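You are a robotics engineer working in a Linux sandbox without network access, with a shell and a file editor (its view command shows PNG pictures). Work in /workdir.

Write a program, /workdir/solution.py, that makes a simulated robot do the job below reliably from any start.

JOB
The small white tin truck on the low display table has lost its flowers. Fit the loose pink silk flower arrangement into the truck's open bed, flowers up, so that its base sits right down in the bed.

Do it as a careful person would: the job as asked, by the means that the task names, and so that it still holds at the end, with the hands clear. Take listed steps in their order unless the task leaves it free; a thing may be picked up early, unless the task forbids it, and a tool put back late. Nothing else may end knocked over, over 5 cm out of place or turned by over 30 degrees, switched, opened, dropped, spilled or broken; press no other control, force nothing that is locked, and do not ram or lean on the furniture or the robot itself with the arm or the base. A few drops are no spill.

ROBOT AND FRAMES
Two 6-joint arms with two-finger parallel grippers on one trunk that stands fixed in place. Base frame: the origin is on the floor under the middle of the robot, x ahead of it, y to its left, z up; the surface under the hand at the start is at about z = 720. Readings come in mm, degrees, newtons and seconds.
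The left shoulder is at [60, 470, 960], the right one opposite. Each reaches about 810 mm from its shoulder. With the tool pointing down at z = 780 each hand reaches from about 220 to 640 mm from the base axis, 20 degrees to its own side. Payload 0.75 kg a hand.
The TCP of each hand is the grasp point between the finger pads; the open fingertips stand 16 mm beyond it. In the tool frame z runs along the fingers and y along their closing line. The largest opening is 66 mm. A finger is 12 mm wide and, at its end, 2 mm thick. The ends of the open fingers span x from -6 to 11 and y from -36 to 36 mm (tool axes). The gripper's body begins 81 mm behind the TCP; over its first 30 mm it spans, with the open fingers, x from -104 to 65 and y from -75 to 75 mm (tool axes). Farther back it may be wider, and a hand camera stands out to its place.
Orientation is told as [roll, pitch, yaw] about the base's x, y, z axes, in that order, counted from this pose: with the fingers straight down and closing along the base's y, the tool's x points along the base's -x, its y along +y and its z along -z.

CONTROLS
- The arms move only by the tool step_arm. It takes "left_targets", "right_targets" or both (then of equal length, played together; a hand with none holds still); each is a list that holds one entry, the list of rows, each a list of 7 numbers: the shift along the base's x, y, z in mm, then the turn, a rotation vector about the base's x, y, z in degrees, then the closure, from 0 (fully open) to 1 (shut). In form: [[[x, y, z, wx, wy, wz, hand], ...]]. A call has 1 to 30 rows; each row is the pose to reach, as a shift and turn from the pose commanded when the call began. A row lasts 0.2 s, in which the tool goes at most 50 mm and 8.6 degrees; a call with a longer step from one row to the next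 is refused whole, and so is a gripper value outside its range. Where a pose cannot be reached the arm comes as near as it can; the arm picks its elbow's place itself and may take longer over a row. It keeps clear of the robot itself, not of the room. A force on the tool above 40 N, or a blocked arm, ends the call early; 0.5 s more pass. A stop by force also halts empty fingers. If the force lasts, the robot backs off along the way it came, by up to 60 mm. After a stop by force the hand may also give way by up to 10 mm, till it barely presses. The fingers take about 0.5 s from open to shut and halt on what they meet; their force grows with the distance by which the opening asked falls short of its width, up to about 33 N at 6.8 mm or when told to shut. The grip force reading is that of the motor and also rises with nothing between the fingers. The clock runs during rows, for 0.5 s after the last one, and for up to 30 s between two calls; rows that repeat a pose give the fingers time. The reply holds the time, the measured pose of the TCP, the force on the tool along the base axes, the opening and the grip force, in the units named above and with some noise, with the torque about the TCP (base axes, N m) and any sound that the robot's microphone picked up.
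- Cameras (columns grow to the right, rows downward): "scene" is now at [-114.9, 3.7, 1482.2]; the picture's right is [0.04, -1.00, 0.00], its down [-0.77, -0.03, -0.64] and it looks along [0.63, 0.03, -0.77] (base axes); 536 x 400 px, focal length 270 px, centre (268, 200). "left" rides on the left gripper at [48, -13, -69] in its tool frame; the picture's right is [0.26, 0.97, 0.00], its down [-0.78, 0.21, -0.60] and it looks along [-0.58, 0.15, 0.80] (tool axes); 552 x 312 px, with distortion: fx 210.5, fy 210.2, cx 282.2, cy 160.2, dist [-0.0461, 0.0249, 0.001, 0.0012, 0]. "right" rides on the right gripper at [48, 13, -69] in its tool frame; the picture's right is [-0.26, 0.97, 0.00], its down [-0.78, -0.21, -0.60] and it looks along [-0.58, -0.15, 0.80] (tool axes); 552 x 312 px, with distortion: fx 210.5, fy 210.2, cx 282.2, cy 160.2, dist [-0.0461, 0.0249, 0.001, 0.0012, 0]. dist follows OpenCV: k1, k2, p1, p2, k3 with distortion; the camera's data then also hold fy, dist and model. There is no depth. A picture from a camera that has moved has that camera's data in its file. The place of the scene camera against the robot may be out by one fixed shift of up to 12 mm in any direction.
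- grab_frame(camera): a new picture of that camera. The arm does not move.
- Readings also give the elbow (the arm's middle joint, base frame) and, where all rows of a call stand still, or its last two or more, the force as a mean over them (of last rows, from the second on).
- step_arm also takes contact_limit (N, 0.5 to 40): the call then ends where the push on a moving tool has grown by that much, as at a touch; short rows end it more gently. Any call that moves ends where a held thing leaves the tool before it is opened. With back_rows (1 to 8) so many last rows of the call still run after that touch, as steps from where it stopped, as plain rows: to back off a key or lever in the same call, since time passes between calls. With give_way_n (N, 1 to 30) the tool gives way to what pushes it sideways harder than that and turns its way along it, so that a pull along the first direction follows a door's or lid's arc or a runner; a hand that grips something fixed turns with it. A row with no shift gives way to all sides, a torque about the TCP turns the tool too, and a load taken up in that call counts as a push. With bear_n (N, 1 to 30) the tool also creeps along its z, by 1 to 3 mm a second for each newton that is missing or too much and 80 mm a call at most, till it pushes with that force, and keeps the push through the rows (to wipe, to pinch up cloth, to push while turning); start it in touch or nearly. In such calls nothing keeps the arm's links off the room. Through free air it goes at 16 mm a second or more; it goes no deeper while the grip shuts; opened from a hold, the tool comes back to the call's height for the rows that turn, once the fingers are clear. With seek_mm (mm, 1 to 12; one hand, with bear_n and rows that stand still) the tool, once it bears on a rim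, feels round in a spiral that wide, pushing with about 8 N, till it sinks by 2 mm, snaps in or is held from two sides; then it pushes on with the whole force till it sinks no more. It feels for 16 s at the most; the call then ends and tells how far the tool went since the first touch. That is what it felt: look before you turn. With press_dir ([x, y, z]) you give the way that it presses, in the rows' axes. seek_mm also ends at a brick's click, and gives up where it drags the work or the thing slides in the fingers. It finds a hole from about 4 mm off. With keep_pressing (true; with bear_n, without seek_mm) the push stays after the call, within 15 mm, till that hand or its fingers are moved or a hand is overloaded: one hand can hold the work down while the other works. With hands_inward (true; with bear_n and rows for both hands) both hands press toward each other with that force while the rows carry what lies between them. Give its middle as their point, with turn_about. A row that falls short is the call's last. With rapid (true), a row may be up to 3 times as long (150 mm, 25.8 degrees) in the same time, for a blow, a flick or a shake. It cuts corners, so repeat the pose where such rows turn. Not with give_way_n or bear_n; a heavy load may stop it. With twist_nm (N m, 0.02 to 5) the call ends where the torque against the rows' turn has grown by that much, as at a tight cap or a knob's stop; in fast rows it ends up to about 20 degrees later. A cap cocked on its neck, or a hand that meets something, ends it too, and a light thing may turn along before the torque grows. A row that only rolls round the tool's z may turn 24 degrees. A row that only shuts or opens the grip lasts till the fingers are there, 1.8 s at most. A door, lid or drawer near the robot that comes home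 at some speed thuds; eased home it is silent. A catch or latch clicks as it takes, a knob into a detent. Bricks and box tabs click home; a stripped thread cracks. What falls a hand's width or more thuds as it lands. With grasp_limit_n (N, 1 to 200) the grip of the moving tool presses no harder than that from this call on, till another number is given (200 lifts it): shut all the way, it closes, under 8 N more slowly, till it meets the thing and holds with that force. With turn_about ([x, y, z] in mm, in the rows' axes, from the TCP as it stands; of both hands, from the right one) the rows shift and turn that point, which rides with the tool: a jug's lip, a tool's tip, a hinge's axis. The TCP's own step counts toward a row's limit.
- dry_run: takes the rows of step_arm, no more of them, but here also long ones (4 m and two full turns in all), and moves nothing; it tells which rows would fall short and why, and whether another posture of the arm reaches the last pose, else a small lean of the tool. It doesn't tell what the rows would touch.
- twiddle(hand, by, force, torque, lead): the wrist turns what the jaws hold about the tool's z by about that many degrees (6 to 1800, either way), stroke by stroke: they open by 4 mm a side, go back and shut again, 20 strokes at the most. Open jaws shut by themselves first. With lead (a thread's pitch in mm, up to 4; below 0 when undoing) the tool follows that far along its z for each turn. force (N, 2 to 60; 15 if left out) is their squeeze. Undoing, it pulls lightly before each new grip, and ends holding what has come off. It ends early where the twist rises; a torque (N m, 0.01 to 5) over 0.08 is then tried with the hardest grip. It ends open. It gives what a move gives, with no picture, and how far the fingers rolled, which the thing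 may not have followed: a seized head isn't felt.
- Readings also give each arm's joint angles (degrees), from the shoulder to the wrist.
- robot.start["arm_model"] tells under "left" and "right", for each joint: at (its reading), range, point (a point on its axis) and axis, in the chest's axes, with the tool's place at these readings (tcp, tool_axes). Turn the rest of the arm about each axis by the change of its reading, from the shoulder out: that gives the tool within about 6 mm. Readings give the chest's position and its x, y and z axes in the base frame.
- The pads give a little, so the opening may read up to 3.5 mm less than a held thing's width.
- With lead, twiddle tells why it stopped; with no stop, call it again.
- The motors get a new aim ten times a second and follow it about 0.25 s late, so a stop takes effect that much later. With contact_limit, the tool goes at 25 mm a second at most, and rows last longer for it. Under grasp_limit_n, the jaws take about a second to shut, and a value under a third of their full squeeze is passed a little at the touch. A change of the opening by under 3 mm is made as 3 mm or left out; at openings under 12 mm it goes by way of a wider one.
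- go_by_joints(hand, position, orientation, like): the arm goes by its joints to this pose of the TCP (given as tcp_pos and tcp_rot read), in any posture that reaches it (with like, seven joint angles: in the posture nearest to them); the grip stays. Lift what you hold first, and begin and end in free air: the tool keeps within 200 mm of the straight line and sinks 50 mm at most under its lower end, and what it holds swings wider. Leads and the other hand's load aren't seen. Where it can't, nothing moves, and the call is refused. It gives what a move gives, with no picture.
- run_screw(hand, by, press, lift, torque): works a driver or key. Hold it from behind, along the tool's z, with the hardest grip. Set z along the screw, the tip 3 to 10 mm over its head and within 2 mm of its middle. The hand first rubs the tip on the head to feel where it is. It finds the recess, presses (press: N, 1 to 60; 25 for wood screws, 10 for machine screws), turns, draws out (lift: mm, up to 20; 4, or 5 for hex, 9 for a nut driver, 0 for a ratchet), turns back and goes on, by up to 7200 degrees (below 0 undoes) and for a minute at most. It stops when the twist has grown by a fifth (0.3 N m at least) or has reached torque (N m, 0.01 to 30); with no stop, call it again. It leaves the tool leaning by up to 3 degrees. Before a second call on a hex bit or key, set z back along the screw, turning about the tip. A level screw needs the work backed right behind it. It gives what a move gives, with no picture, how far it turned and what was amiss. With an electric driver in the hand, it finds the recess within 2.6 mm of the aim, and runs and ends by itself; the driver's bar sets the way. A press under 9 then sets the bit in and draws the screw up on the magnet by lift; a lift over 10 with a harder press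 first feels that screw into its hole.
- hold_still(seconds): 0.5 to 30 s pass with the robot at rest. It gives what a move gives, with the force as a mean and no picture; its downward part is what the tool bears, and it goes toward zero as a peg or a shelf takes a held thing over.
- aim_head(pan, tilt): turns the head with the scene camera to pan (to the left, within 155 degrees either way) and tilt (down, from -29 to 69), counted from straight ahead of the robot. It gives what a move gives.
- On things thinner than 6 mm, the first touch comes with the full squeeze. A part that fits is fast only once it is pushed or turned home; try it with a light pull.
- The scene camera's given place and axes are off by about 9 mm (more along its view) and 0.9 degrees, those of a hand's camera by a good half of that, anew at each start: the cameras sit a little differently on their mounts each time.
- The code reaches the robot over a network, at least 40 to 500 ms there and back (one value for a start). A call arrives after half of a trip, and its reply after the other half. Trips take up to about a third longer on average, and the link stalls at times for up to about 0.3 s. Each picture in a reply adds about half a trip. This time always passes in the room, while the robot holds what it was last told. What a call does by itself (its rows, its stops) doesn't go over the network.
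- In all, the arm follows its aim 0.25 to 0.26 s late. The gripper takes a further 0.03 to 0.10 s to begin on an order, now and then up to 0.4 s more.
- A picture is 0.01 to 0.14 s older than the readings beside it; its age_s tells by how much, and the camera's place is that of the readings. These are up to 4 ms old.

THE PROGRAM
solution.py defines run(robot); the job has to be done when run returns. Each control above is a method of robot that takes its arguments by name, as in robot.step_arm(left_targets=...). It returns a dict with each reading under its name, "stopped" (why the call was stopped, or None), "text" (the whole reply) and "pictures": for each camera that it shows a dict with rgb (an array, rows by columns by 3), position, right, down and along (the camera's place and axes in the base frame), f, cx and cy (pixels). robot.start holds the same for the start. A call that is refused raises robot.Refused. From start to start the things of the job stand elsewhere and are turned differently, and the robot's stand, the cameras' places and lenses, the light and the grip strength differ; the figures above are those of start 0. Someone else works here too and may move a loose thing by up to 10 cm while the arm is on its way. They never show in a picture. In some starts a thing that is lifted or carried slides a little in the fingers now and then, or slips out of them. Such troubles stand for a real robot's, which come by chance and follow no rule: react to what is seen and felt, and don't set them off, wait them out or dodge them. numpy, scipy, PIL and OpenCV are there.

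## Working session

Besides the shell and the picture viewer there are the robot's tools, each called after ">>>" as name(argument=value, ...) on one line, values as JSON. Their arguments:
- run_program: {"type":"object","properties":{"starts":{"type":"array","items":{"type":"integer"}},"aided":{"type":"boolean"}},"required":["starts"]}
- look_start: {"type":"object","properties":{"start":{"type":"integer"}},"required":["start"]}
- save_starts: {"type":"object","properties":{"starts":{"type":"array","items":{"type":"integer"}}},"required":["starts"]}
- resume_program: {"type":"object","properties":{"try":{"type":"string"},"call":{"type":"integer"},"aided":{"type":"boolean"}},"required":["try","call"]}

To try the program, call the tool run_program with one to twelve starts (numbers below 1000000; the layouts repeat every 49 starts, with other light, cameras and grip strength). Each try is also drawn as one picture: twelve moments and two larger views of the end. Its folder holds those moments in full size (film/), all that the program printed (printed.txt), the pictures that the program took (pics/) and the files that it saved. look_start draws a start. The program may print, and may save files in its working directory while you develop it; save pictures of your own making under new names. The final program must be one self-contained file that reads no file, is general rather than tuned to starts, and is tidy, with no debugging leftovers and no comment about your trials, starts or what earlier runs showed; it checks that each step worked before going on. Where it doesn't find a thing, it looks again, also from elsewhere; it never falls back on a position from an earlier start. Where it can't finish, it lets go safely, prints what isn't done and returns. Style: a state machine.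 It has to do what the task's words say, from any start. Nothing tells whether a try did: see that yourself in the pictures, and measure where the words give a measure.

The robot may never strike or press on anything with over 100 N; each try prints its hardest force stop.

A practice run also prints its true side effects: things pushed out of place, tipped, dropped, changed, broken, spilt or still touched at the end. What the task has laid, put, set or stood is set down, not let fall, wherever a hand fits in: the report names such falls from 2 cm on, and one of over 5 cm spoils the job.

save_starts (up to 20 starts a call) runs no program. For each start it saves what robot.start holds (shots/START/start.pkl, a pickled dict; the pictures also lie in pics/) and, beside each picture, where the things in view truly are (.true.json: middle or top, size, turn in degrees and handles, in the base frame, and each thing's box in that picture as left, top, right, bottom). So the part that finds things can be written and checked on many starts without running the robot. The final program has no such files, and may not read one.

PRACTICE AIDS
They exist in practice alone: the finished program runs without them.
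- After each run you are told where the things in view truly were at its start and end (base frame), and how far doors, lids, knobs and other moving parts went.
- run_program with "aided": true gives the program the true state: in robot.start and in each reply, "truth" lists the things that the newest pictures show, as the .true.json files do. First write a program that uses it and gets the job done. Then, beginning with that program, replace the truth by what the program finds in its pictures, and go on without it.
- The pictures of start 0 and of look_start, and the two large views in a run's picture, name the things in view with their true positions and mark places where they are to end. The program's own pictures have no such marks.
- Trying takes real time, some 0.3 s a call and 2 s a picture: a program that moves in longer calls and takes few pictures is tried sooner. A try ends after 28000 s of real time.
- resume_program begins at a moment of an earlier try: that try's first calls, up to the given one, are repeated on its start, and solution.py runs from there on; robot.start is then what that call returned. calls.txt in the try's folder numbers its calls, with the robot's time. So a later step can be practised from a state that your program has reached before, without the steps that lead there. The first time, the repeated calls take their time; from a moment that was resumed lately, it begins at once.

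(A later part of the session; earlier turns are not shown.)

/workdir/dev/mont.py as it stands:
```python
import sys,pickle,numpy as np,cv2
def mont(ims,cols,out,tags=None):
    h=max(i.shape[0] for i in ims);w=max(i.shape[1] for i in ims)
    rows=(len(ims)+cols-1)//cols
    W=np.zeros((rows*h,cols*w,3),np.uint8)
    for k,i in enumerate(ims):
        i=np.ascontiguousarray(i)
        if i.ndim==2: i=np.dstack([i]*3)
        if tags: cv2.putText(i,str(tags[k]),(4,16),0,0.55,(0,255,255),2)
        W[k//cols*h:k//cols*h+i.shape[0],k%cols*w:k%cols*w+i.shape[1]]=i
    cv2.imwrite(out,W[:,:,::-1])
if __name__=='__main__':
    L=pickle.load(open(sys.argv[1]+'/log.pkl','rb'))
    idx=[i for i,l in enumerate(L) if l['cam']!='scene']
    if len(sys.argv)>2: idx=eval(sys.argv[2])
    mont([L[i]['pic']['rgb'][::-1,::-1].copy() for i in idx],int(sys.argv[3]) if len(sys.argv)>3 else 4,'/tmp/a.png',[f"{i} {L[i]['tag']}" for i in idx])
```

>>> run_program(starts=[4], aided=true)

```text
start 4: the program ran to its end; ended at 39 s after 72 calls; force stops 0; side effects: none; picture: runs/007_start4/film.png
truly, at the start (base frame, mm): small silk flower arrangement middle [412.0, -213.0, 793.0], turned -19.0 degrees; third top-shelf truck bed top [467.0, 50.0, 751.0], turned 0.0 degrees; third top-shelf truck rear wheels middle [458.0, 50.0, 747.0], turned to 0.0 degrees (shut 0.0, open 360.0); small tin truck middle [555.0, 50.0, 804.0], turned 0.0 degrees; boxwood sprig middle [747.0, -227.0, 740.0], turned 0.0 degrees
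truly, at the end (base frame, mm): small silk flower arrangement middle [412.0, -213.0, 793.0], turned -19.0 degrees; third top-shelf truck bed top [467.0, 50.0, 751.0], turned 0.0 degrees; third top-shelf truck rear wheels middle [458.0, 50.0, 747.0], turned to 0.0 degrees (shut 0.0, open 360.0); small tin truck middle [555.0, 50.0, 804.0], turned 0.0 degrees
truly, parts that move: third top-shelf truck rear wheels turns from 0 (shut) to 360 (open) degrees: 0 at the start, 0 to 0 on the way, 0 at the end; third top-shelf truck front wheels turns from 0 (shut) to 360 (open) degrees: 0 at the start, 0 to 0 on the way, 0 at the end
skip T -100 0 right hand would fall short: row 1, 2, 3, 4 (row 1
skip T -80 0 right hand would fall short: row 1, 2, 3 (row 1: t
skip T -60 0 right hand would fall short: row 1, 2 (row 1: the 
skip T -40 0 right hand would fall short: row 1, 2 (row 1: the 
skip T -20 0 right hand would fall short: row 1 (row 1: the arm
skip T 0 0 right hand would fall short: row 1 (row 1: the arm
skip T 20 0 right hand would fall short: row 1 (row 1: the arm
skip T 40 0 right hand would fall short: row 1, 2 (row 1: the 
skip T 60 0 right hand would fall short: row 1, 2, 3 (row 1: t
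skip T 80 0 right hand would fall short: row 1, 2, 3 (row 1: t
skip T 100 0 right hand would fall short: row 1, 2, 3, 4 (row 1
skip T 120 0 right hand would fall short: row 1, 2, 3, 4, 5 (ro
skip T 140 0 right hand would fall short: row 1, 2, 3, 4, 5 (ro
skip T 160 0 right hand would fall short: row 1, 2, 3, 4, 5, 6 
skip T 180 0 right hand would fall short: row 1, 2, 3, 4, 5, 6 
skip T 180 25 right hand would fall short: row 1, 2, 3, 4, 5, 6 
skip T 160 25 right hand would fall short: row 1, 2, 3, 4, 5, 6 
skip T 140 25 right hand would fall short: row 2, 3, 4, 5 (row 2
skip T 120 25 right hand would fall short: row 4, 5 (row 4: the 
skip T -20 25 right hand would fall short: row 1 (row 1: the arm
skip T -40 25 right hand would fall short: row 1, 2 (row 1: the 
skip T -60 25 right hand would fall short: row 1, 2, 3 (row 1: t
skip T -80 25 right hand would fall short: row 1, 2, 3 (row 1: t
skip T -20 42 right hand would fall short: row 1 (row 1: the arm
skip T 120 42 right hand would fall short: row 1 (row 1: the arm
skip T 140 42 right hand would fall short: row 1, 2 (row 1: join
skip T 120 -15 right hand would fall short: row 2, 3 (row 2: the 
skip T 80 -15 right hand would fall short: row 2, 3 (row 2: the 
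skip T 40 -15 right hand would fall short: row 2, 3 (row 2: the 
skip T 0 -15 right hand would fall short: row 3, 4 (row 3: the 
skip T -40 -15 right hand would fall short: row 3, 4, 5 (row 3: t
skip T -80 -15 right hand would fall short: row 5, 6 (row 5: the
```

```bash
cd /workdir; python3 dev/mont.py runs/007_start4 "list(range(0,len(L)-1,2))[:24]"
```

```text
(no output)
```

View /tmp/a.png

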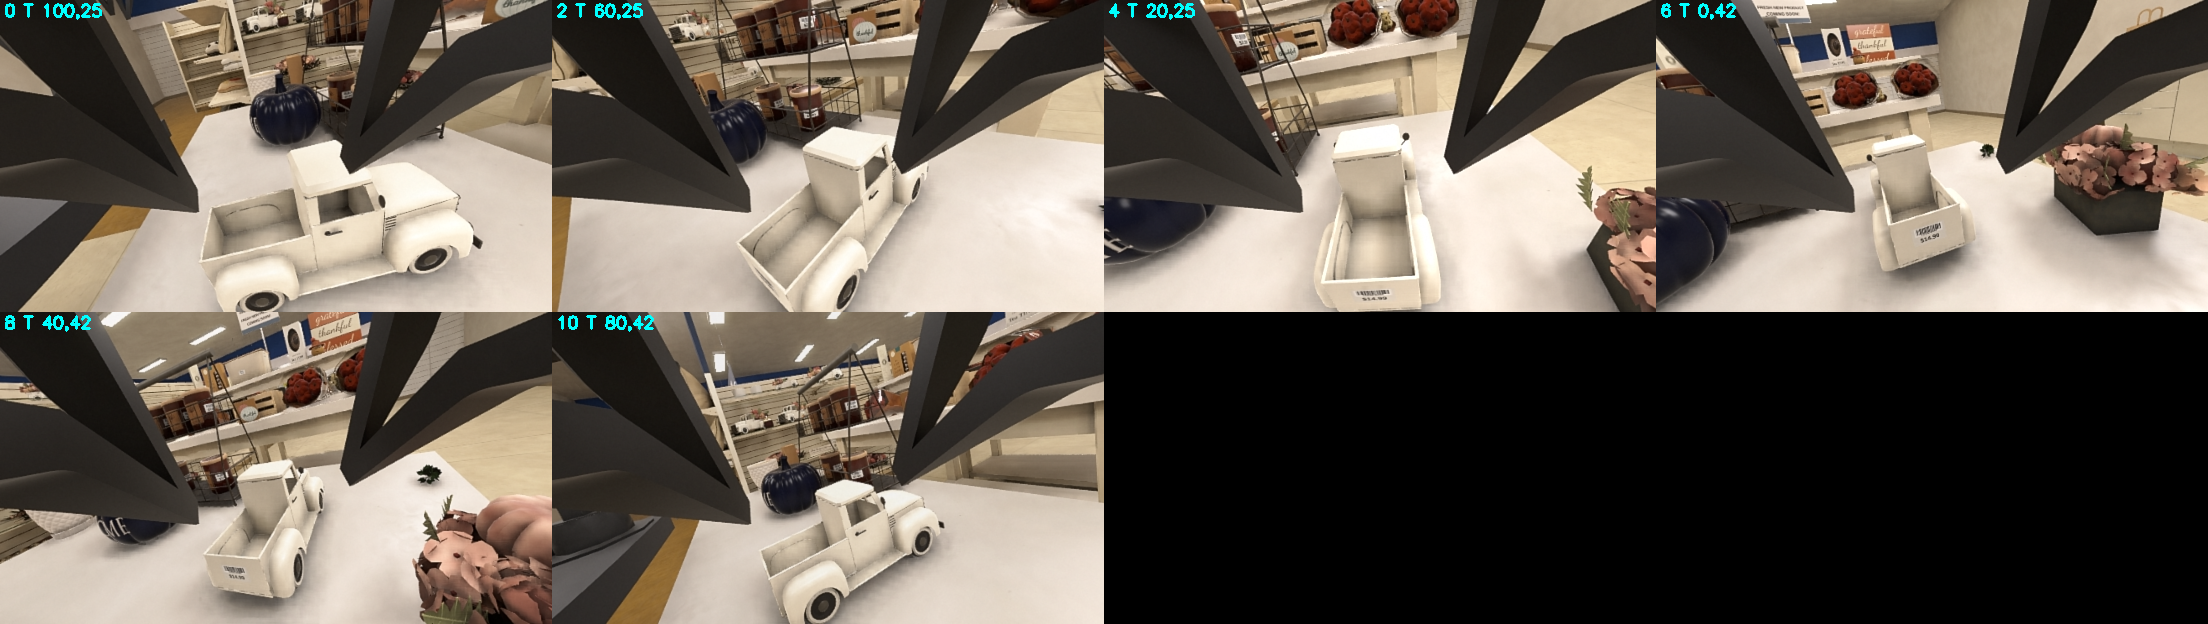

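```bash
cd /workdir; cat > dev/sfm.py <<'E'
import sys,pickle,numpy as np,cv2,itertools,time
from scipy.spatial.transform import Rotation as Rot
from scipy.optimize import least_squares
import scipy.sparse as sp
from scipy.sparse.linalg import spsolve
def load(runs):
    V=[]
    for r in runs:
        for l in pickle.load(open(r+'/log.pkl','rb')):
            if l['cam']=='right':
                p=l['pic']; Rw=np.array([p['right'],p['down'],p['along']]); u,s,vt=np.linalg.svd(Rw)
                V.append(dict(rgb=p['rgb'],R=u@vt,c=np.array(p['position']),K=np.array([[p['f'],0,p['cx']],[0,p['fy'],p['cy']],[0,0,1]]),dist=np.array(p['dist']),tag=l['tag'],read=l['read']))
    return V
if __name__=='__main__':
    V=load(['runs/006_start4','runs/005_start4','runs/007_start4'])
    mx=np.percentile(np.array([v['rgb'].max(2) for v in V]),80,axis=0)
    mask=cv2.erode((mx>95).astype(np.uint8),np.ones((9,9)))
    cv2.imwrite('/tmp/mask.png',mask*255)
    sift=cv2.SIFT_create(contrastThreshold=0.015,enable_precise_upscale=True)
    for v in V:
        g=cv2.cvtColor(v['rgb'],cv2.COLOR_RGB2GRAY)
        g2=cv2.resize(g,None,fx=2,fy=2,interpolation=cv2.INTER_CUBIC)
        k,d=sift.detectAndCompute(g2,cv2.resize(mask,None,fx=2,fy=2))
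        uv=(np.array([a.pt for a in k])+0.5)/2-0.5
        d=np.sqrt(d/d.sum(1,keepdims=True))
        v['uv']=uv; v['d']=d; v['sz']=np.array([a.size for a in k])/2
        v['n']=cv2.undistortPoints(uv[:,None],v['K'],v['dist'])[:,0]
    print([len(v['uv']) for v in V])
    M={}
    for i,j in itertools.combinations(range(len(V)),2):
        a,b=V[i],V[j]
        if np.linalg.norm(a['c']-b['c'])>190 or Rot.from_matrix(a['R']@b['R'].T).magnitude()>np.radians(65): continue
        S=a['d']@b['d'].T
        jj=S.argmax(1); ii=S.argmax(0)
        s2=np.partition(S,-2,axis=1)[:,-2:]
        D=np.sqrt(np.maximum(2-2*s2,0))
        ok=(ii[jj]==np.arange(len(jj)))&(D[:,1]<0.8*D[:,0])
        m=np.c_[np.nonzero(ok)[0],jj[ok]]
        ra=np.c_[a['n'][m[:,0]],np.ones(len(m))]@a['R']; rb=np.c_[b['n'][m[:,1]],np.ones(len(m))]@b['R']
        ra/=np.linalg.norm(ra,axis=1)[:,None]; rb/=np.linalg.norm(rb,axis=1)[:,None]
        t=b['c']-a['c']
        if np.linalg.norm(t)>30:
            n=np.cross(t,ra); n/=np.linalg.norm(n,axis=1)[:,None]
            m=m[np.abs((n*rb).sum(1))<0.15]
        if len(m)<15: continue
        E,inl=cv2.findEssentialMat(a['n'][m[:,0]],b['n'][m[:,1]],np.eye(3),cv2.USAC_ACCURATE,0.999,0.8/210)
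        if inl is None: continue
        m=m[inl[:,0]>0]
        if len(m)>=14: M[i,j]=m
    print(len(M),sum(len(m) for m in M.values()))
    for v in V: del v['d']
    pickle.dump((V,M,mask),open('dev/match.pkl','wb'))
E
time python3 dev/sfm.py
cat > dev/ba.py <<'E'
import sys,pickle,numpy as np,cv2
from scipy.spatial.transform import Rotation as Rot
import scipy.sparse as sp
from scipy.sparse.linalg import spsolve
def skew(v):
    z=np.zeros(len(v)); return np.stack([z,-v[:,2],v[:,1],v[:,2],z,-v[:,0],-v[:,1],v[:,0],z],1).reshape(-1,3,3)
def tri(Rs,cs,ci,n):
    r=np.einsum('ni,nij->nj',np.c_[n,np.ones(len(n))],Rs[ci]); r/=np.linalg.norm(r,axis=1)[:,None]
    A=np.eye(3)-r[:,:,None]*r[:,None,:]
    X=np.linalg.solve(A.sum(0)+1e-9*np.eye(3),np.einsum('nij,nj->i',A,cs[ci]))
    return X,np.degrees(np.arccos(np.clip((r@r.T).min(),-1,1)))
def resid(Rs,cs,X,ci,pi,n):
    Y=np.einsum('nij,nj->ni',Rs[ci],X[pi]-cs[ci]); return (Y[:,:2]/Y[:,2:]-n)*210,Y
def ba(Rs,cs,X,ci,pi,n,R0,c0,scales,w0=None):
    nc=len(Rs)
    for sc in scales:
        e,Y=resid(Rs,cs,X,ci,pi,n)
        w=1/np.sqrt(1+(e**2).sum(1)/sc**2)/0.3*(Y[:,2]>20)
        if w0 is not None: w=w*w0
        Jp=np.zeros((len(Y),2,3)); Jp[:,0,0]=Jp[:,1,1]=1/Y[:,2]; Jp[:,:,2]=-Y[:,:2]/Y[:,2:]**2; Jp*=210*w[:,None,None]
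        JX=Jp@Rs[ci]; Jr=-Jp@skew(Y)
        Jc=np.concatenate([Jr,-JX],2)
        rows=np.arange(2*len(Y)).reshape(-1,2,1)
        A=sp.csr_matrix((Jc.ravel(),(np.broadcast_to(rows,Jc.shape).ravel(),np.broadcast_to((6*ci)[:,None,None]+np.arange(6),Jc.shape).ravel())),shape=(2*len(Y),6*nc))
        B=sp.csr_matrix((JX.ravel(),(np.broadcast_to(rows,JX.shape).ravel(),np.broadcast_to((3*pi)[:,None,None]+np.arange(3),JX.shape).ravel())),shape=(2*len(Y),3*len(X)))
        r=(e*w[:,None]).ravel()
        pr=np.c_[Rot.from_matrix(Rs@R0.transpose(0,2,1)).as_rotvec(),cs-c0].ravel(); pw=np.tile([1/0.06]*3+[1/6.]*3,nc)**2
        U=(A.T@A).toarray()+np.diag(pw); W=A.T@B
        Vb=np.zeros((len(X),3,3)); np.add.at(Vb,pi,JX.transpose(0,2,1)@JX); Vb+=np.eye(3)*(1e-4*np.einsum('nii->n',Vb)[:,None,None]+1e-9)
        Vi=sp.bsr_matrix((np.linalg.inv(Vb),np.arange(len(X)),np.arange(len(X)+1))).tocsr()
        ga=A.T@r+pw*pr; gb=B.T@r
        dc=-np.linalg.solve(U-(W@Vi@W.T).toarray(),ga-W@(Vi@gb)); dX=-Vi@(gb+W.T@dc)
        dc=dc.reshape(-1,6); Rs=Rot.from_rotvec(dc[:,:3]).as_matrix()@Rs; cs=cs+dc[:,3:]; X=X+dX.reshape(-1,3)
    e,Y=resid(Rs,cs,X,ci,pi,n); print('median',np.median(np.linalg.norm(e,axis=1)),len(e))
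    return Rs,cs,X
def solve(V,M):
    off=np.cumsum([0]+[len(v['uv']) for v in V]); par=np.arange(off[-1]); cams={}
    def f(a):
        while par[a]!=a: par[a]=par[par[a]]; a=par[a]
        return a
    cam=np.repeat(np.arange(len(V)),np.diff(off)); N=np.concatenate([v['n'] for v in V])
    for (i,j),m in sorted(M.items(),key=lambda a:-len(a[1])):
        for a,b in m:
            a,b=f(a+off[i]),f(b+off[j])
            if a==b: continue
            A,B=cams.get(a,{cam[a]}),cams.get(b,{cam[b]})
            if A&B: continue
            par[b]=a; cams[a]=A|B; cams.pop(b,None)
    T={}
    for k in range(off[-1]):
        r=f(k)
        if r in cams: T.setdefault(r,[]).append(k)
    T=[np.array(t) for t in T.values() if len(t)>=3]
    R0=np.array([v['R'] for v in V]); c0=np.array([v['c'] for v in V]); Rs,cs=R0.copy(),c0.copy()
    for rnd,(thr,scales) in enumerate([(25,[10,10,6,6,4,3,2,2,1.5,1]),(5,[2,1,1,1,.7,.7]),(1.5,[.7,.5,.5,.5,.5,.5,.5])]):
        X=[];obs=[]
        for t in T:
            while len(t)>=3:
                x,ang=tri(Rs,cs,cam[t],N[t]); e,Y=resid(Rs,cs,x[None],cam[t],np.zeros(len(t),int),N[t]); e=np.linalg.norm(e,axis=1)+1e3*(Y[:,2]<50)
                if e.max()<thr: break
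                t=np.delete(t,e.argmax())
            if len(t)>=3 and ang>(6 if rnd==0 else 2): obs+= [(k,len(X)) for k in t]; X.append(x)
        obs=np.array(obs); X=np.array(X); ci=cam[obs[:,0]]; pi=obs[:,1]; n=N[obs[:,0]]
        Rs,cs,X=ba(Rs,cs,X,ci,pi,n,R0,c0,scales)
    print(np.bincount(ci))
    return Rs,cs,X,ci,pi,n,R0,c0
if __name__=='__main__':
    V,M,mask=pickle.load(open('dev/match.pkl','rb'))
    Rs,cs,X,ci,pi,n,R0,c0=solve(V,M)
    np.set_printoptions(precision=1,suppress=True,linewidth=200)
    for i in range(0,len(V),3): print(V[i]['tag'],Rot.from_matrix(Rs[i].T@R0[i]).as_rotvec(degrees=True),cs[i]-c0[i])
    pickle.dump((Rs,cs,X,ci,pi,n),open('dev/ba.pkl','wb'))
E
time python3 dev/ba.py
```

```text
[1433, 1515, 1618, 1447, 1530, 1531, 1441, 1660, 1718, 1579, 1614, 1786, 1897, 1951, 1867, 1511, 1395, 1462, 1541, 1656, 1614, 1381, 1406, 1521, 1419, 1548, 1594, 1466, 1408, 1351, 1443, 1702, 1702, 1570, 1508, 1351, 1317, 1529, 1618, 1592, 1393, 1382, 1255, 1344, 1342, 1273, 1492, 1744, 2069, 1901, 1899, 1503, 1450, 1861, 2165, 2334, 2107, 2502, 3081, 3398, 3371, 2659, 2053, 1699, 1571, 1651, 1370, 1161, 1136, 1428, 2001, 2739, 2930, 3162, 3069, 2968, 2716, 1656, 2482, 1879, 2735, 1936, 3545, 1492, 1944, 1766, 3640, 1628, 2468, 1340, 1607, 1412, 1950, 2714, 2574, 2388, 2118, 2022, 1907, 1874, 2916, 3025, 3065, 2846, 3112]
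1144 81460
median 0.35256210733370397 36296
median 0.3050396512272929 41815
median 0.2661097394842081 39295
[286 312 372 371 405 457 399 510 599 519 491 549 535 585 634 497 415 366
 334 288 314 293 276 447 473 491 547 507 484 514 548 633 593 639 613 577
 577 589 676 617 590 562 470 490 472 447 139 129 235 205 178 185 146 201
 339 344 399 460 465 583 602 393 322 246 187 136  94 103  81  82 132 216
 266 352 309 174 182 591 316 526 394 586 563 366 203 565 624 552 287 394
 143 331 181 174 248 157 121 105  67  91 143 190 327 499 303]
F -120,0 [ 0.7  0.4 -1.6] [-1.1 -3.9  1.3]
F -75,0 [ 0.8  0.3 -1.9] [ 1.7 -3.6  0.8]
F -30,0 [ 1.   0.4 -2. ] [ 2.7 -1.4  0.3]
F 15,0 [ 1.1  0.6 -2. ] [2.  1.  0.4]
F 60,0 [ 1.1  0.7 -2.1] [-0.2  2.6  0.4]
F 105,0 [ 1.   0.7 -1.9] [-2.6  2.4  0.4]
F 150,0 [ 0.8  0.7 -1.9] [-3.4 -0.3  0.6]
F 195,0 [ 0.7  0.5 -1.9] [-2.8 -2.6  1.2]
F 195,-20 [ 1.4  0.9 -2.3] [ 0.3 -8.4 -3. ]
F 150,-20 [ 1.1  0.6 -2.1] [-4.4 -7.1 -5.5]
F 105,-20 [ 0.8  0.1 -1.7] [-6.3 -2.7 -4.8]
F 60,-20 [ 0.5  0.1 -1.3] [-3.9  1.4 -1.9]
F 15,-20 [ 0.4  0.2 -1.2] [-0.4  3.6  1.4]
F -30,-20 [ 0.6  0.4 -1.5] [3.7 3.1 4.6]
F -75,-20 [ 1.   0.7 -1.9] [ 6.2 -0.3  4.8]
F -120,-20 [ 1.4  0.9 -2.2] [ 5.  -5.2  1.8]
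F -90,22 [ 0.4 -0.4 -1. ] [-4.  -6.7 -1.8]
F -45,22 [ 0.9 -0.  -1.8] [-0.3 -9.4 -4. ]
F 0,22 [ 1.5  0.7 -2.3] [ 4.5 -6.7 -2.6]
F 45,22 [ 1.9  1.1 -2.3] [ 6.8 -0.7  2.1]
F 90,22 [ 1.4  1.  -2.1] [5.3 4.8 6.1]
F 135,22 [ 0.6  0.8 -1.5] [1.  6.  7.7]
F 180,22 [-0.1  0.3 -0.8] [-3.   3.1  7.1]
F 150,45 [-0.4  0.7 -0.2] [ 3.8  5.9 14.7]
F 105,45 [ 0.7  1.1 -1.8] [12.5  5.2 13.4]
F 60,45 [ 1.8  1.  -2.4] [16.1 -4.1  7.8]
0,30 [ 1.5  0.6 -2.4] [  5.9 -11.4  -4. ]
90,0 [ 1.2  0.8 -1.7] [-1.6  3.8  0.5]
135,30 [ 0.4  0.8 -1.2] [ 2.8  7.4 10.8]
0,0 [ 1.1  0.5 -1.7] [ 0.9  0.2 -0.6]
-45,30 [ 0.9 -0.1 -1.6] [ -0.8 -12.4  -5.5]
T 100,25 [ 0.8  2.3 -0.2] [-8.5  7.9  4.6]
T 40,25 [ 1.4  2.3 -1.1] [-7.9 -0.9 -3.3]
T 0,42 [ 1.1  1.5 -0.4] [ -8.4 -15.7 -14.1]
T 60,42 [ 1.7  2.5 -1.6] [ 1.2 -1.7  2.3]
real	4m29.408s
user	5m21.447s
sys	1m55.139s

real	0m12.999s
user	0m11.508s
sys	0m1.471s
```

```bash
cd /workdir; cat > dev/common.py <<'E'
import sys,pickle,numpy as np,cv2
sys.path.insert(0,'/workdir/dev')
from scipy.spatial.transform import Rotation as Rot
from scipy.optimize import least_squares
from scipy.ndimage import map_coordinates,gaussian_filter
from mont import mont
np.set_printoptions(precision=2,suppress=True,linewidth=200)
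def Rz(a): return Rot.from_euler('z',a,degrees=True).as_matrix()
def proj(v,R,c,X):
    Y=(np.atleast_2d(X)-c)@R.T; x=Y[:,0]/Y[:,2]; y=Y[:,1]/Y[:,2]; k1,k2,p1,p2,k3=v['dist']; r2=x*x+y*y; f=1+k1*r2+k2*r2*r2
    K=v['K']
    return np.c_[(x*f+2*p1*x*y+p2*(r2+2*x*x))*K[0,0]+K[0,2],(y*f+p1*(r2+2*y*y)+2*p2*x*y)*K[1,1]+K[1,2]]
E
cat > /tmp/v.py <<'E'
import sys; sys.path.insert(0,'dev')
from common import *
V,M,mask=pickle.load(open('dev/match.pkl','rb'))
Rs,cs,X,ci,pi,n=pickle.load(open('dev/ba.pkl','rb'))
def crop(i,x0,y0,w,h,k):
    im=cv2.resize(V[i]['rgb'][y0:y0+h,x0:x0+w],None,fx=k,fy=k,interpolation=cv2.INTER_CUBIC)
    im=(255*(im/255.)**0.6).astype(np.uint8)
    for x in range((x0+19)//20*20,x0+w,20):
        cv2.line(im,(int((x-x0+.5)*k),0),(int((x-x0+.5)*k),8),(0,0,255)); cv2.putText(im,str(x),(int((x-x0)*k)-10,20),0,0.4,(0,0,255))
    for y in range((y0+19)//20*20,y0+h,20):
        cv2.line(im,(0,int((y-y0+.5)*k)),(8,int((y-y0+.5)*k)),(0,0,255)); cv2.putText(im,str(y),(10,int((y-y0)*k)+5),0,0.4,(0,0,255))
    return im
ims=[crop(i,170,0,200,130,4) for i in [69,75,92,90]]
mont(ims,2,'/tmp/a.png')
cnt=np.bincount(pi)
P=(X-[412,-213,720])@Rz(-19); ok=(np.abs(P[:,:2]).max(1)<110)&(P[:,2]>-20)&(cnt>=5)
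print(ok.sum(),P[ok].min(0),P[ok].max(0))
E
python3 /tmp/v.py
```

```text
1626 [-83.63 -69.94  64.71] [ 94.09  65.51 157.55]
```

View /tmp/a.png

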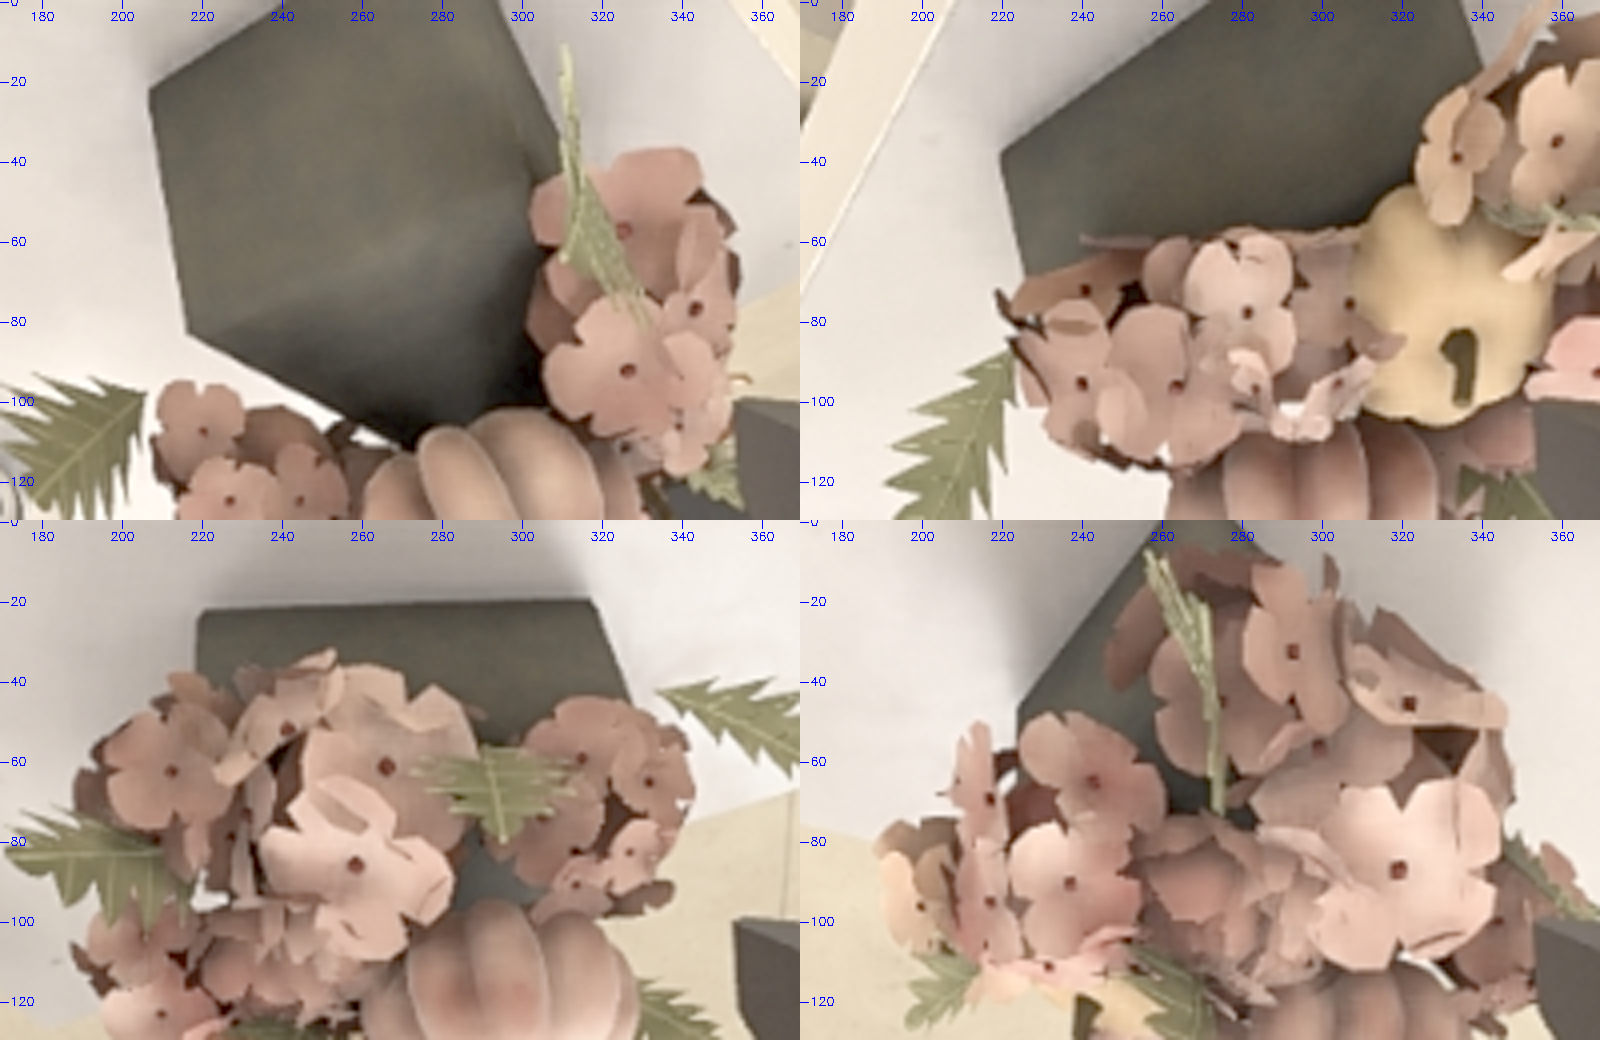

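```bash
cd /workdir; cat > dev/boxfit.py <<'E'
from common import *
import itertools
V,M,mask=pickle.load(open('dev/match.pkl','rb'))
Rs,cs,X,ci,pi,n=pickle.load(open('dev/ba.pkl','rb'))
def edges(p):
    R=Rot.from_rotvec(p[:3],degrees=True).as_matrix()@Rz(-19); t=p[3:6]; d=p[6:9]; tap=p[9:11]
    out=[]
    for ax in range(3):
        o=[a for a in range(3) if a!=ax]
        for s1,s2 in itertools.product([-1,1],[-1,1]):
            P=np.zeros((12,3)); P[:,ax]=np.linspace(-.42,.42,12); P[:,o[0]]=s1/2; P[:,o[1]]=s2/2
            P[:,2]+=.5
            Q=P*d; Q[:,:2]+=P[:,:2]*P[:,2:]*tap
            out.append((Q@R.T+t,s1*R[:,o[0]],s2*R[:,o[1]]))
    return out
p=np.array([0,0,0,410,-213,728,100,66,60,0,0.])
for it,rng in enumerate([14,10,8,5,4,3,3]):
    obs=[]
    E=edges(p)
    for i,v in enumerate(V):
        g=v['rgb'].astype(float)
        for k,(P,n1,n2) in enumerate(E):
            d=cs[i]-P[6]
            if (n1@d)*(n2@d)>0: continue
            if ((P-cs[i])@Rs[i][2]).min()<60: continue
            uv=proj(v,Rs[i],cs[i],P); t=uv[-1]-uv[0]; nn=np.array([-t[1],t[0]])/np.linalg.norm(t)
            cen=proj(v,Rs[i],cs[i],p[3:6]+[0,0,30])[0]
            if nn@(uv[6]-cen)<0: nn=-nn
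            s=np.arange(-rng-3,rng+3.1,.25)
            for j in range(12):
                q=uv[j]+s[:,None]*nn
                if q.min()<1 or q[:,0].max()>550 or q[:,1].max()>310: continue
                if not mask[int(uv[j,1]),int(uv[j,0])]: continue
                c=np.array([map_coordinates(g[...,a],q.T[::-1],order=1) for a in range(3)]).T
                l=c.mean(1); gr=np.zeros(len(l)); gr[2:-2]=l[4:]-l[:-4]; gr[:12]=0; gr[-12:]=0; m=gr.argmax()
                if m<12: continue
                a,b=c[m-10],c[m+10]
                if a.max()>75 or a[0]>a[1]+8 or b.min()<100 or b[0]-b[2]>25: continue
                ll=l[m-8:m+9]; x=s[m]+2-((ll-ll[0])/(ll[-1]-ll[0])).sum()*.25+.125
                obs.append((i,k,j,*(uv[j]+x*nn),*nn))
    obs=np.array(obs); I=obs[:,:3].astype(int)
    def res(p):
        E=np.array([e[0] for e in edges(p)]); P=E[I[:,1],I[:,2]]; r=np.zeros(len(I))
        for i in np.unique(I[:,0]):
            m=I[:,0]==i; r[m]=((proj(V[i],Rs[i],cs[i],P[m])-obs[m,3:5])*obs[m,5:7]).sum(1)
        return np.r_[r,p[9:]*(3 if it<4 else .1)]
    s=least_squares(res,p,loss='cauchy',f_scale=rng/6); p=s.x
    print(len(obs),np.median(np.abs(s.fun)),p,np.bincount(I[:,1]))
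pickle.dump(p,open('dev/box.pkl','wb'))
R=Rot.from_rotvec(p[:3],degrees=True).as_matrix()@Rz(-19)
cnt=np.bincount(pi); P=(X-p[3:6])@R; ok=(np.abs(P[:,:2]).max(1)<110)&(P[:,2]>-20)&(cnt>=4)
print(ok.sum(),P[ok].min(0),P[ok].max(0))
E
time python3 dev/boxfit.py
```

```text
475 0.3747555062041741 [  -2.16   -2.08    3.2   416.44 -216.65  726.19  106.84   71.98   59.08    0.05   -0.44] [44  2 41 17  9  0 93 10 41 25 98 95]
479 0.3237169150609649 [  -1.79   -2.01    3.35  416.48 -216.46  726.74  106.74   71.77   59.01    0.32   -0.08] [ 42   3  42  20  12   1  66  14  50  33  95 101]
493 0.31826545788503124 [  -1.77   -2.15    3.4   416.55 -216.45  726.86  106.72   71.84   58.81    0.31   -0.11] [46  3 43 20 13  1 81 13 53 34 92 94]
516 0.3118937751580425 [  -1.97   -2.      3.45  416.5  -216.56  726.86  106.73   71.85   58.87    0.19   -0.1 ] [51  3 43 20 15  1 85 12 55 35 98 98]
520 0.2877726258210892 [  -1.91   -2.32    3.37  416.61 -216.51  726.85  106.59   72.02   59.11    1.24   -1.36] [52  3 44 20 15  1 88 12 55 34 99 97]
527 0.2900425422692776 [  -1.95   -2.29    3.41  416.6  -216.51  726.76  106.59   71.93   59.19    1.37   -1.35] [ 54   3  42  20  15   1  89  13  57  36 101  96]
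530 0.29015211509405764 [  -1.95   -2.27    3.44  416.59 -216.5   726.74  106.61   71.89   59.19    1.31   -1.24] [ 54   3  42  19  15   1  91  13  56  36 102  98]
2375 [-85.51 -70.15  39.67] [ 90.34  76.94 149.55]
real	0m8.971s
user	0m8.727s
sys	0m0.424s
```

```bash
cd /workdir; cat > dev/mvs.py <<'E'
from common import *
V,M,mask=pickle.load(open('dev/match.pkl','rb'))
Rs,cs,X,ci,pi,n=pickle.load(open('dev/ba.pkl','rb'))
p=pickle.load(open('dev/box.pkl','rb'))
Ro=Rot.from_rotvec(p[:3],degrees=True).as_matrix()@Rz(-19); S=0.985
Rs=Rs@Ro; cs=(cs-p[3:6])@Ro*S; X=(X-p[3:6])@Ro*S
pickle.dump((Rs,cs,X,ci,pi,n),open('dev/ba_obj.pkl','wb'))
N=93
uu,vv=np.meshgrid(np.arange(552.),np.arange(312.))
nn=cv2.undistortPoints(np.stack([uu,vv],-1).reshape(-1,1,2),V[0]['K'],V[0]['dist']).reshape(312,552,2)
rays=np.dstack([nn,np.ones((312,552))])
C=np.array([0,0,85.])
dirs=cs-C; dirs/=np.linalg.norm(dirs,axis=1)[:,None]
out={}
box=lambda a: cv2.GaussianBlur(a,(0,0),1.6)
for i in range(N):
    ang=np.degrees(np.arccos(np.clip(dirs[:N]@dirs[i],-1,1))); nb=[j for j in np.argsort(ang) if ang[j]>7][:8]
    u0,v0=proj(V[i],Rs[i],cs[i],C)[0].astype(int); sl=(slice(max(0,v0-100),v0+100),slice(u0-110,u0+110))
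    r=(rays[sl]@Rs[i]).astype(np.float32); I=V[i]['rgb'][sl].astype(np.float32); zc=(C-cs[i])@Rs[i][2]
    mI=box(I); vI=(box(I*I)-mI*mI).sum(2)
    zs=np.arange(zc-95,zc+85,1.25); cost=[]
    for z in zs:
        P=(cs[i]+r*z).reshape(-1,3); sc=[]
        for j in nb:
            q=proj(V[j],Rs[j],cs[j],P).reshape(*r.shape[:2],2).astype(np.float32)
            J=cv2.remap(V[j]['rgb'],q,None,cv2.INTER_LINEAR).astype(np.float32); mJ=box(J)
            sc.append((box(I*J)-mI*mJ).sum(2)/np.sqrt((vI+15)*((box(J*J)-mJ*mJ).sum(2)+15)))
        cost.append(np.sort(sc,0)[-5:].mean(0))
    cost=np.array(cost); k=np.clip(cost.argmax(0),1,len(zs)-2); g=lambda d:np.take_along_axis(cost,(k+d)[None],0)[0]
    off=np.clip(.5*(g(-1)-g(1))/np.minimum(g(-1)-2*g(0)+g(1),-1e-6),-1,1)
    D=np.zeros((312,552),np.float32); D[sl]=np.where((g(0)>.7)&(mask[sl]>0),zs[k]+off*1.25,0)
    out[i]=D
pickle.dump((out,rays),open('dev/depth.pkl','wb'))
E
nohup python3 dev/mvs.py > /tmp/mvs.log 2>&1 &
cat > dev/kin.py <<'E'
import pickle,numpy as np
from scipy.spatial.transform import Rotation as Rot
from scipy.optimize import least_squares
np.set_printoptions(precision=2,suppress=True,linewidth=200)
def fk(m,q):
    R=np.eye(3);t=np.zeros(3); pts=[]
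    for a,p,d in zip(m['axis'],m['point'],np.array(q)-m['at']):
        pts.append(R@p+t)
        Rj=Rot.from_rotvec(np.array(a)*d,degrees=True).as_matrix()
        t=t+R@(p-Rj@p); R=R@Rj
    return R@m['tcp']+t+[0,0,960],R@np.array(m['tool_axes']).T,np.array(pts)+[0,0,960]
if __name__=='__main__':
    for s in [0,4,47]:
      for h in ['left','right']:
        m=pickle.load(open(f'shots/{s}/start.pkl','rb'))['arm_model'][h]
        p,R,pts=fk(m,[0,0,0,90,0,0,0]); print(h,p,R.ravel(),'\n',pts.ravel())
    m=pickle.load(open(f'shots/4/start.pkl','rb'))['arm_model']['right']
    for l in pickle.load(open('runs/005_start4/log.pkl','rb'))[1::3]:
        r=l['read']; p,R,_=fk(m,r['right_joint angles']); print(p-r['right_tcp_pos'],Rot.from_matrix(R@np.diag([-1,1,-1.])).as_euler('xyz',degrees=True)-r['right_tcp_rot'])
E
python3 dev/kin.py
```

```text
left [ 619.3   469.99 1260.08] [ 0. -0.  1. -0.  1.  0. -1. -0.  0.] 
 [  60.    470.    912.     60.    470.    960.     60.    470.    960.    119.58  470.01 1259.99  319.52  470.01 1259.96  419.58  469.96 1259.98  524.29  469.97 1259.97]
right [ 619.31 -469.94 1259.98] [ 0. -0.  1.  0.  1.  0. -1.  0.  0.] 
 [  60.   -470.    911.9    60.   -470.    960.     60.   -470.    960.    119.53 -470.04 1260.    319.55 -469.99 1259.95  419.6  -469.99 1259.97  524.31 -469.98 1259.92]
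left [ 619.29  470.01 1260.1 ] [ 0. -0.  1. -0.  1.  0. -1. -0.  0.] 
 [  60.    470.    912.     60.    470.    960.     60.    470.    960.    119.58  470.01 1260.    319.59  469.93 1259.98  419.57  469.97 1259.98  524.28  470.   1260.02]
right [ 619.23 -469.93 1260.07] [ 0. -0.  1.  0.  1.  0. -1.  0.  0.] 
 [  60.   -470.    911.9    60.   -470.    960.     60.   -470.    960.    119.58 -470.   1259.97  319.51 -469.98 1259.95  419.52 -469.99 1259.95  524.23 -469.95 1259.97]
left [ 619.33  470.05 1260.05] [ 0. -0.  1. -0.  1.  0. -1. -0.  0.] 
 [  60.    470.    912.     60.    470.    960.     60.    470.    960.    119.54  469.98 1259.95  319.5   470.03 1259.98  419.53  470.06 1260.    524.33  470.   1260.01]
right [ 619.2  -469.91 1260.17] [ 0. -0.  1.  0.  1.  0. -1.  0.  0.] 
 [  60.   -470.    911.9    60.   -470.    960.     60.   -470.    960.    119.53 -470.02 1260.05  319.48 -469.99 1260.04  419.47 -470.02 1260.02  524.19 -469.96 1259.99]
[ 0.26 -0.21 -0.4 ] [-0.04  0.02 -0.06]
[0.16 0.14 0.43] [-0.03 -0.06 -0.08]
[-0.05  0.54  0.03] [-0.07 -0.03  0.13]
[-0.18  0.17  0.02] [-0.05  0.08  0.08]
[-0.29  0.3  -0.31] [-0.07  0.03  0.09]
[ 0.17 -0.51 -0.1 ] [ 0.    0.01 -0.1 ]
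```

```bash
cd /workdir; cat > /tmp/v.py <<'E'
import sys; sys.path.insert(0,'dev')
from common import *
V,M,mask=pickle.load(open('dev/match.pkl','rb'))
def crop(i,x0,y0,w,h,k):
    im=cv2.resize(V[i]['rgb'][y0:y0+h,x0:x0+w],None,fx=k,fy=k,interpolation=cv2.INTER_CUBIC)
    im=(255*(im/255.)**1.8).astype(np.uint8)[::-1,::-1].copy()
    return im
mont([crop(93,50,0,320,200,3),crop(95,100,0,320,200,3),crop(97,100,0,320,200,3),crop(101,130,0,320,200,3)],2,'/tmp/a.png')
E
python3 /tmp/v.py
```

```text
(no output)
```

View /tmp/a.png

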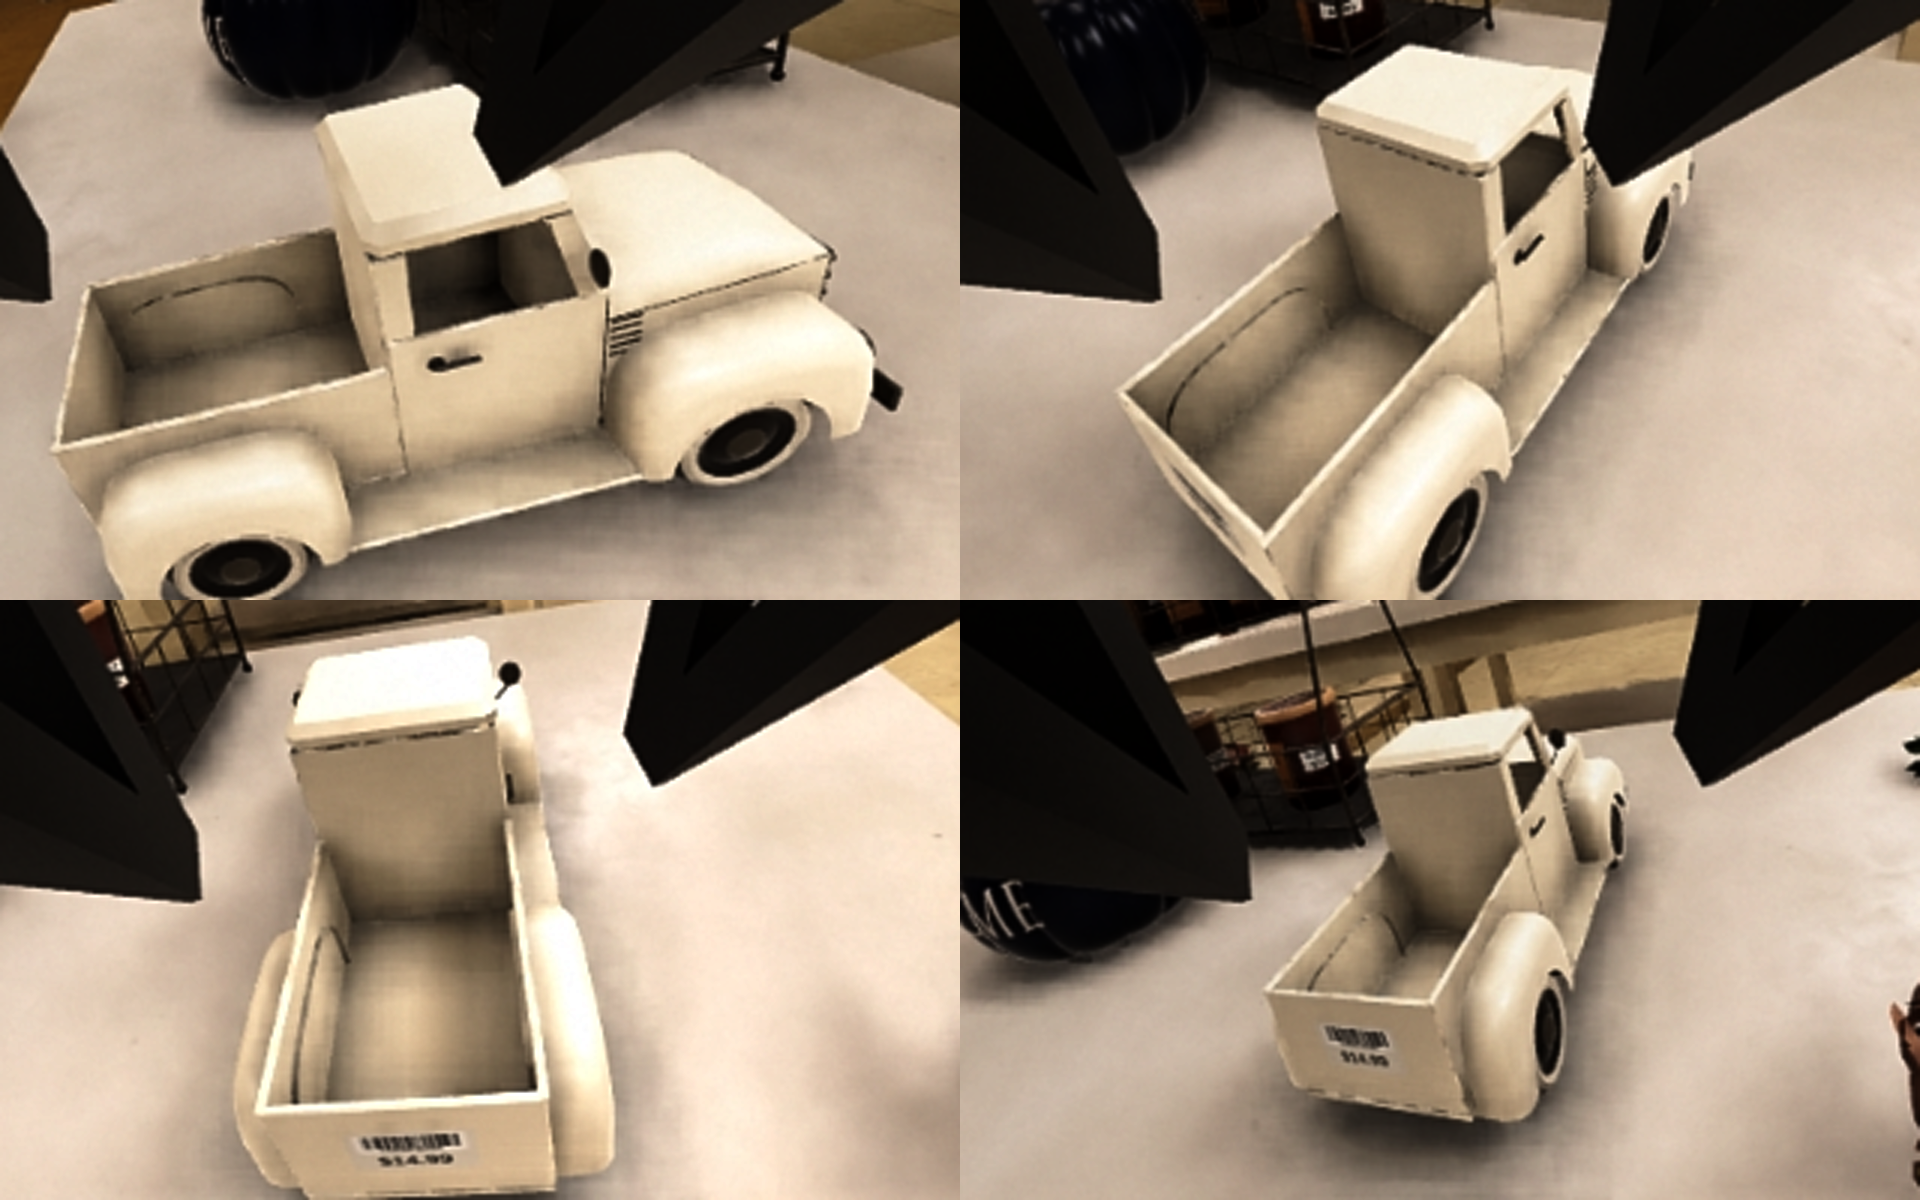

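```bash
cd /workdir; while pgrep -f mvs.py >/dev/null; do sleep 5; done; cat /tmp/mvs.log; cat > dev/fuse.py <<'E'
from common import *
V,M,mask=pickle.load(open('dev/match.pkl','rb'))
Rs,cs,X,ci,pi,n=pickle.load(open('dev/ba_obj.pkl','rb'))
D,rays=pickle.load(open('dev/depth.pkl','rb'))
PP=[];CC=[];DD=[]
for i in D:
    m=D[i]>0; P=cs[i]+(rays[m]@Rs[i])*D[i][m][:,None]; col=V[i]['rgb'][m]
    k=(np.abs(P[:,0])<105)&(np.abs(P[:,1])<85)&(P[:,2]>25)&(P[:,2]<155); P=P[k]; col=col[k]
    good=np.zeros(len(P)); bad=np.zeros(len(P))
    for j in D:
        if j==i: continue
        q=np.round(proj(V[j],Rs[j],cs[j],P)).astype(int); ok=(q[:,0]>=0)&(q[:,0]<552)&(q[:,1]>=0)&(q[:,1]<312); q[~ok]=0
        d=D[j][q[:,1],q[:,0]]*ok; z=(P-cs[j])@Rs[j][2]
        good+=(d>0)&(np.abs(d-z)<1.2); bad+=(d>0)&(d>z+5)
        c=V[j]['rgb'][q[:,1],q[:,0]].astype(int); bad+=ok&(c.min(1)>130)&(np.ptp(c,axis=1)<22)&(d==0)
    k=(good>=6)&(bad<good*.35)&(np.ptp(col.astype(int),axis=1)>0.12*col.max(1))
    PP.append(P[k]);CC.append(col[k]); d=cs[i]-P[k]; DD.append(d/np.linalg.norm(d,axis=1)[:,None])
P=np.concatenate(PP);C=np.concatenate(CC);Dr=np.concatenate(DD); print(len(P),np.percentile(P,[.01,99.99],axis=0))
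pickle.dump((P,C,Dr),open('dev/cloud.pkl','wb'))
def ortho(a,b,d,sa=1):
    k=4; im=np.full((720,880,3),255,np.uint8); o=np.argsort(P@d)
    u=(sa*P[o,a]*k+440).astype(int); v=(360-(P[o,b]-(75 if b==2 else 0))*k).astype(int)
    for du in(0,1):
        for dv in(0,1): im[v+dv,u+du]=C[o]
    for x in range(-100,101,20):
        cv2.line(im,(440+sa*x*k,0),(440+sa*x*k,720),(120,160,255)); cv2.putText(im,'xyz'[a]+str(x),(442+sa*x*k,715),0,.45,(0,0,200))
    for y in range(-80,161,20):
        v=int(360-(y-(75 if b==2 else 0))*k); cv2.line(im,(0,v),(880,v),(120,160,255)); cv2.putText(im,'xyz'[b]+str(y),(2,v-2),0,.45,(0,0,200))
    return im
mont([ortho(0,1,[0,0,1]),ortho(0,2,[0,-1,0]),ortho(1,2,[1,0,0]),ortho(0,2,[0,1,0],-1)],2,'/tmp/a.png')
E
time python3 dev/fuse.py
```

```text
Still running in the background as job /tmp/bash_jobs.1000/169fbb688d7d (pid 1684).
```

```bash
cat /tmp/bash_jobs.1000/169fbb688d7d/std*
```

```text
real	0m46.013s
user	0m42.625s
sys	0m3.837s
981454 [[-86.04 -70.75  33.09]
 [ 91.35  70.39 145.88]]
```

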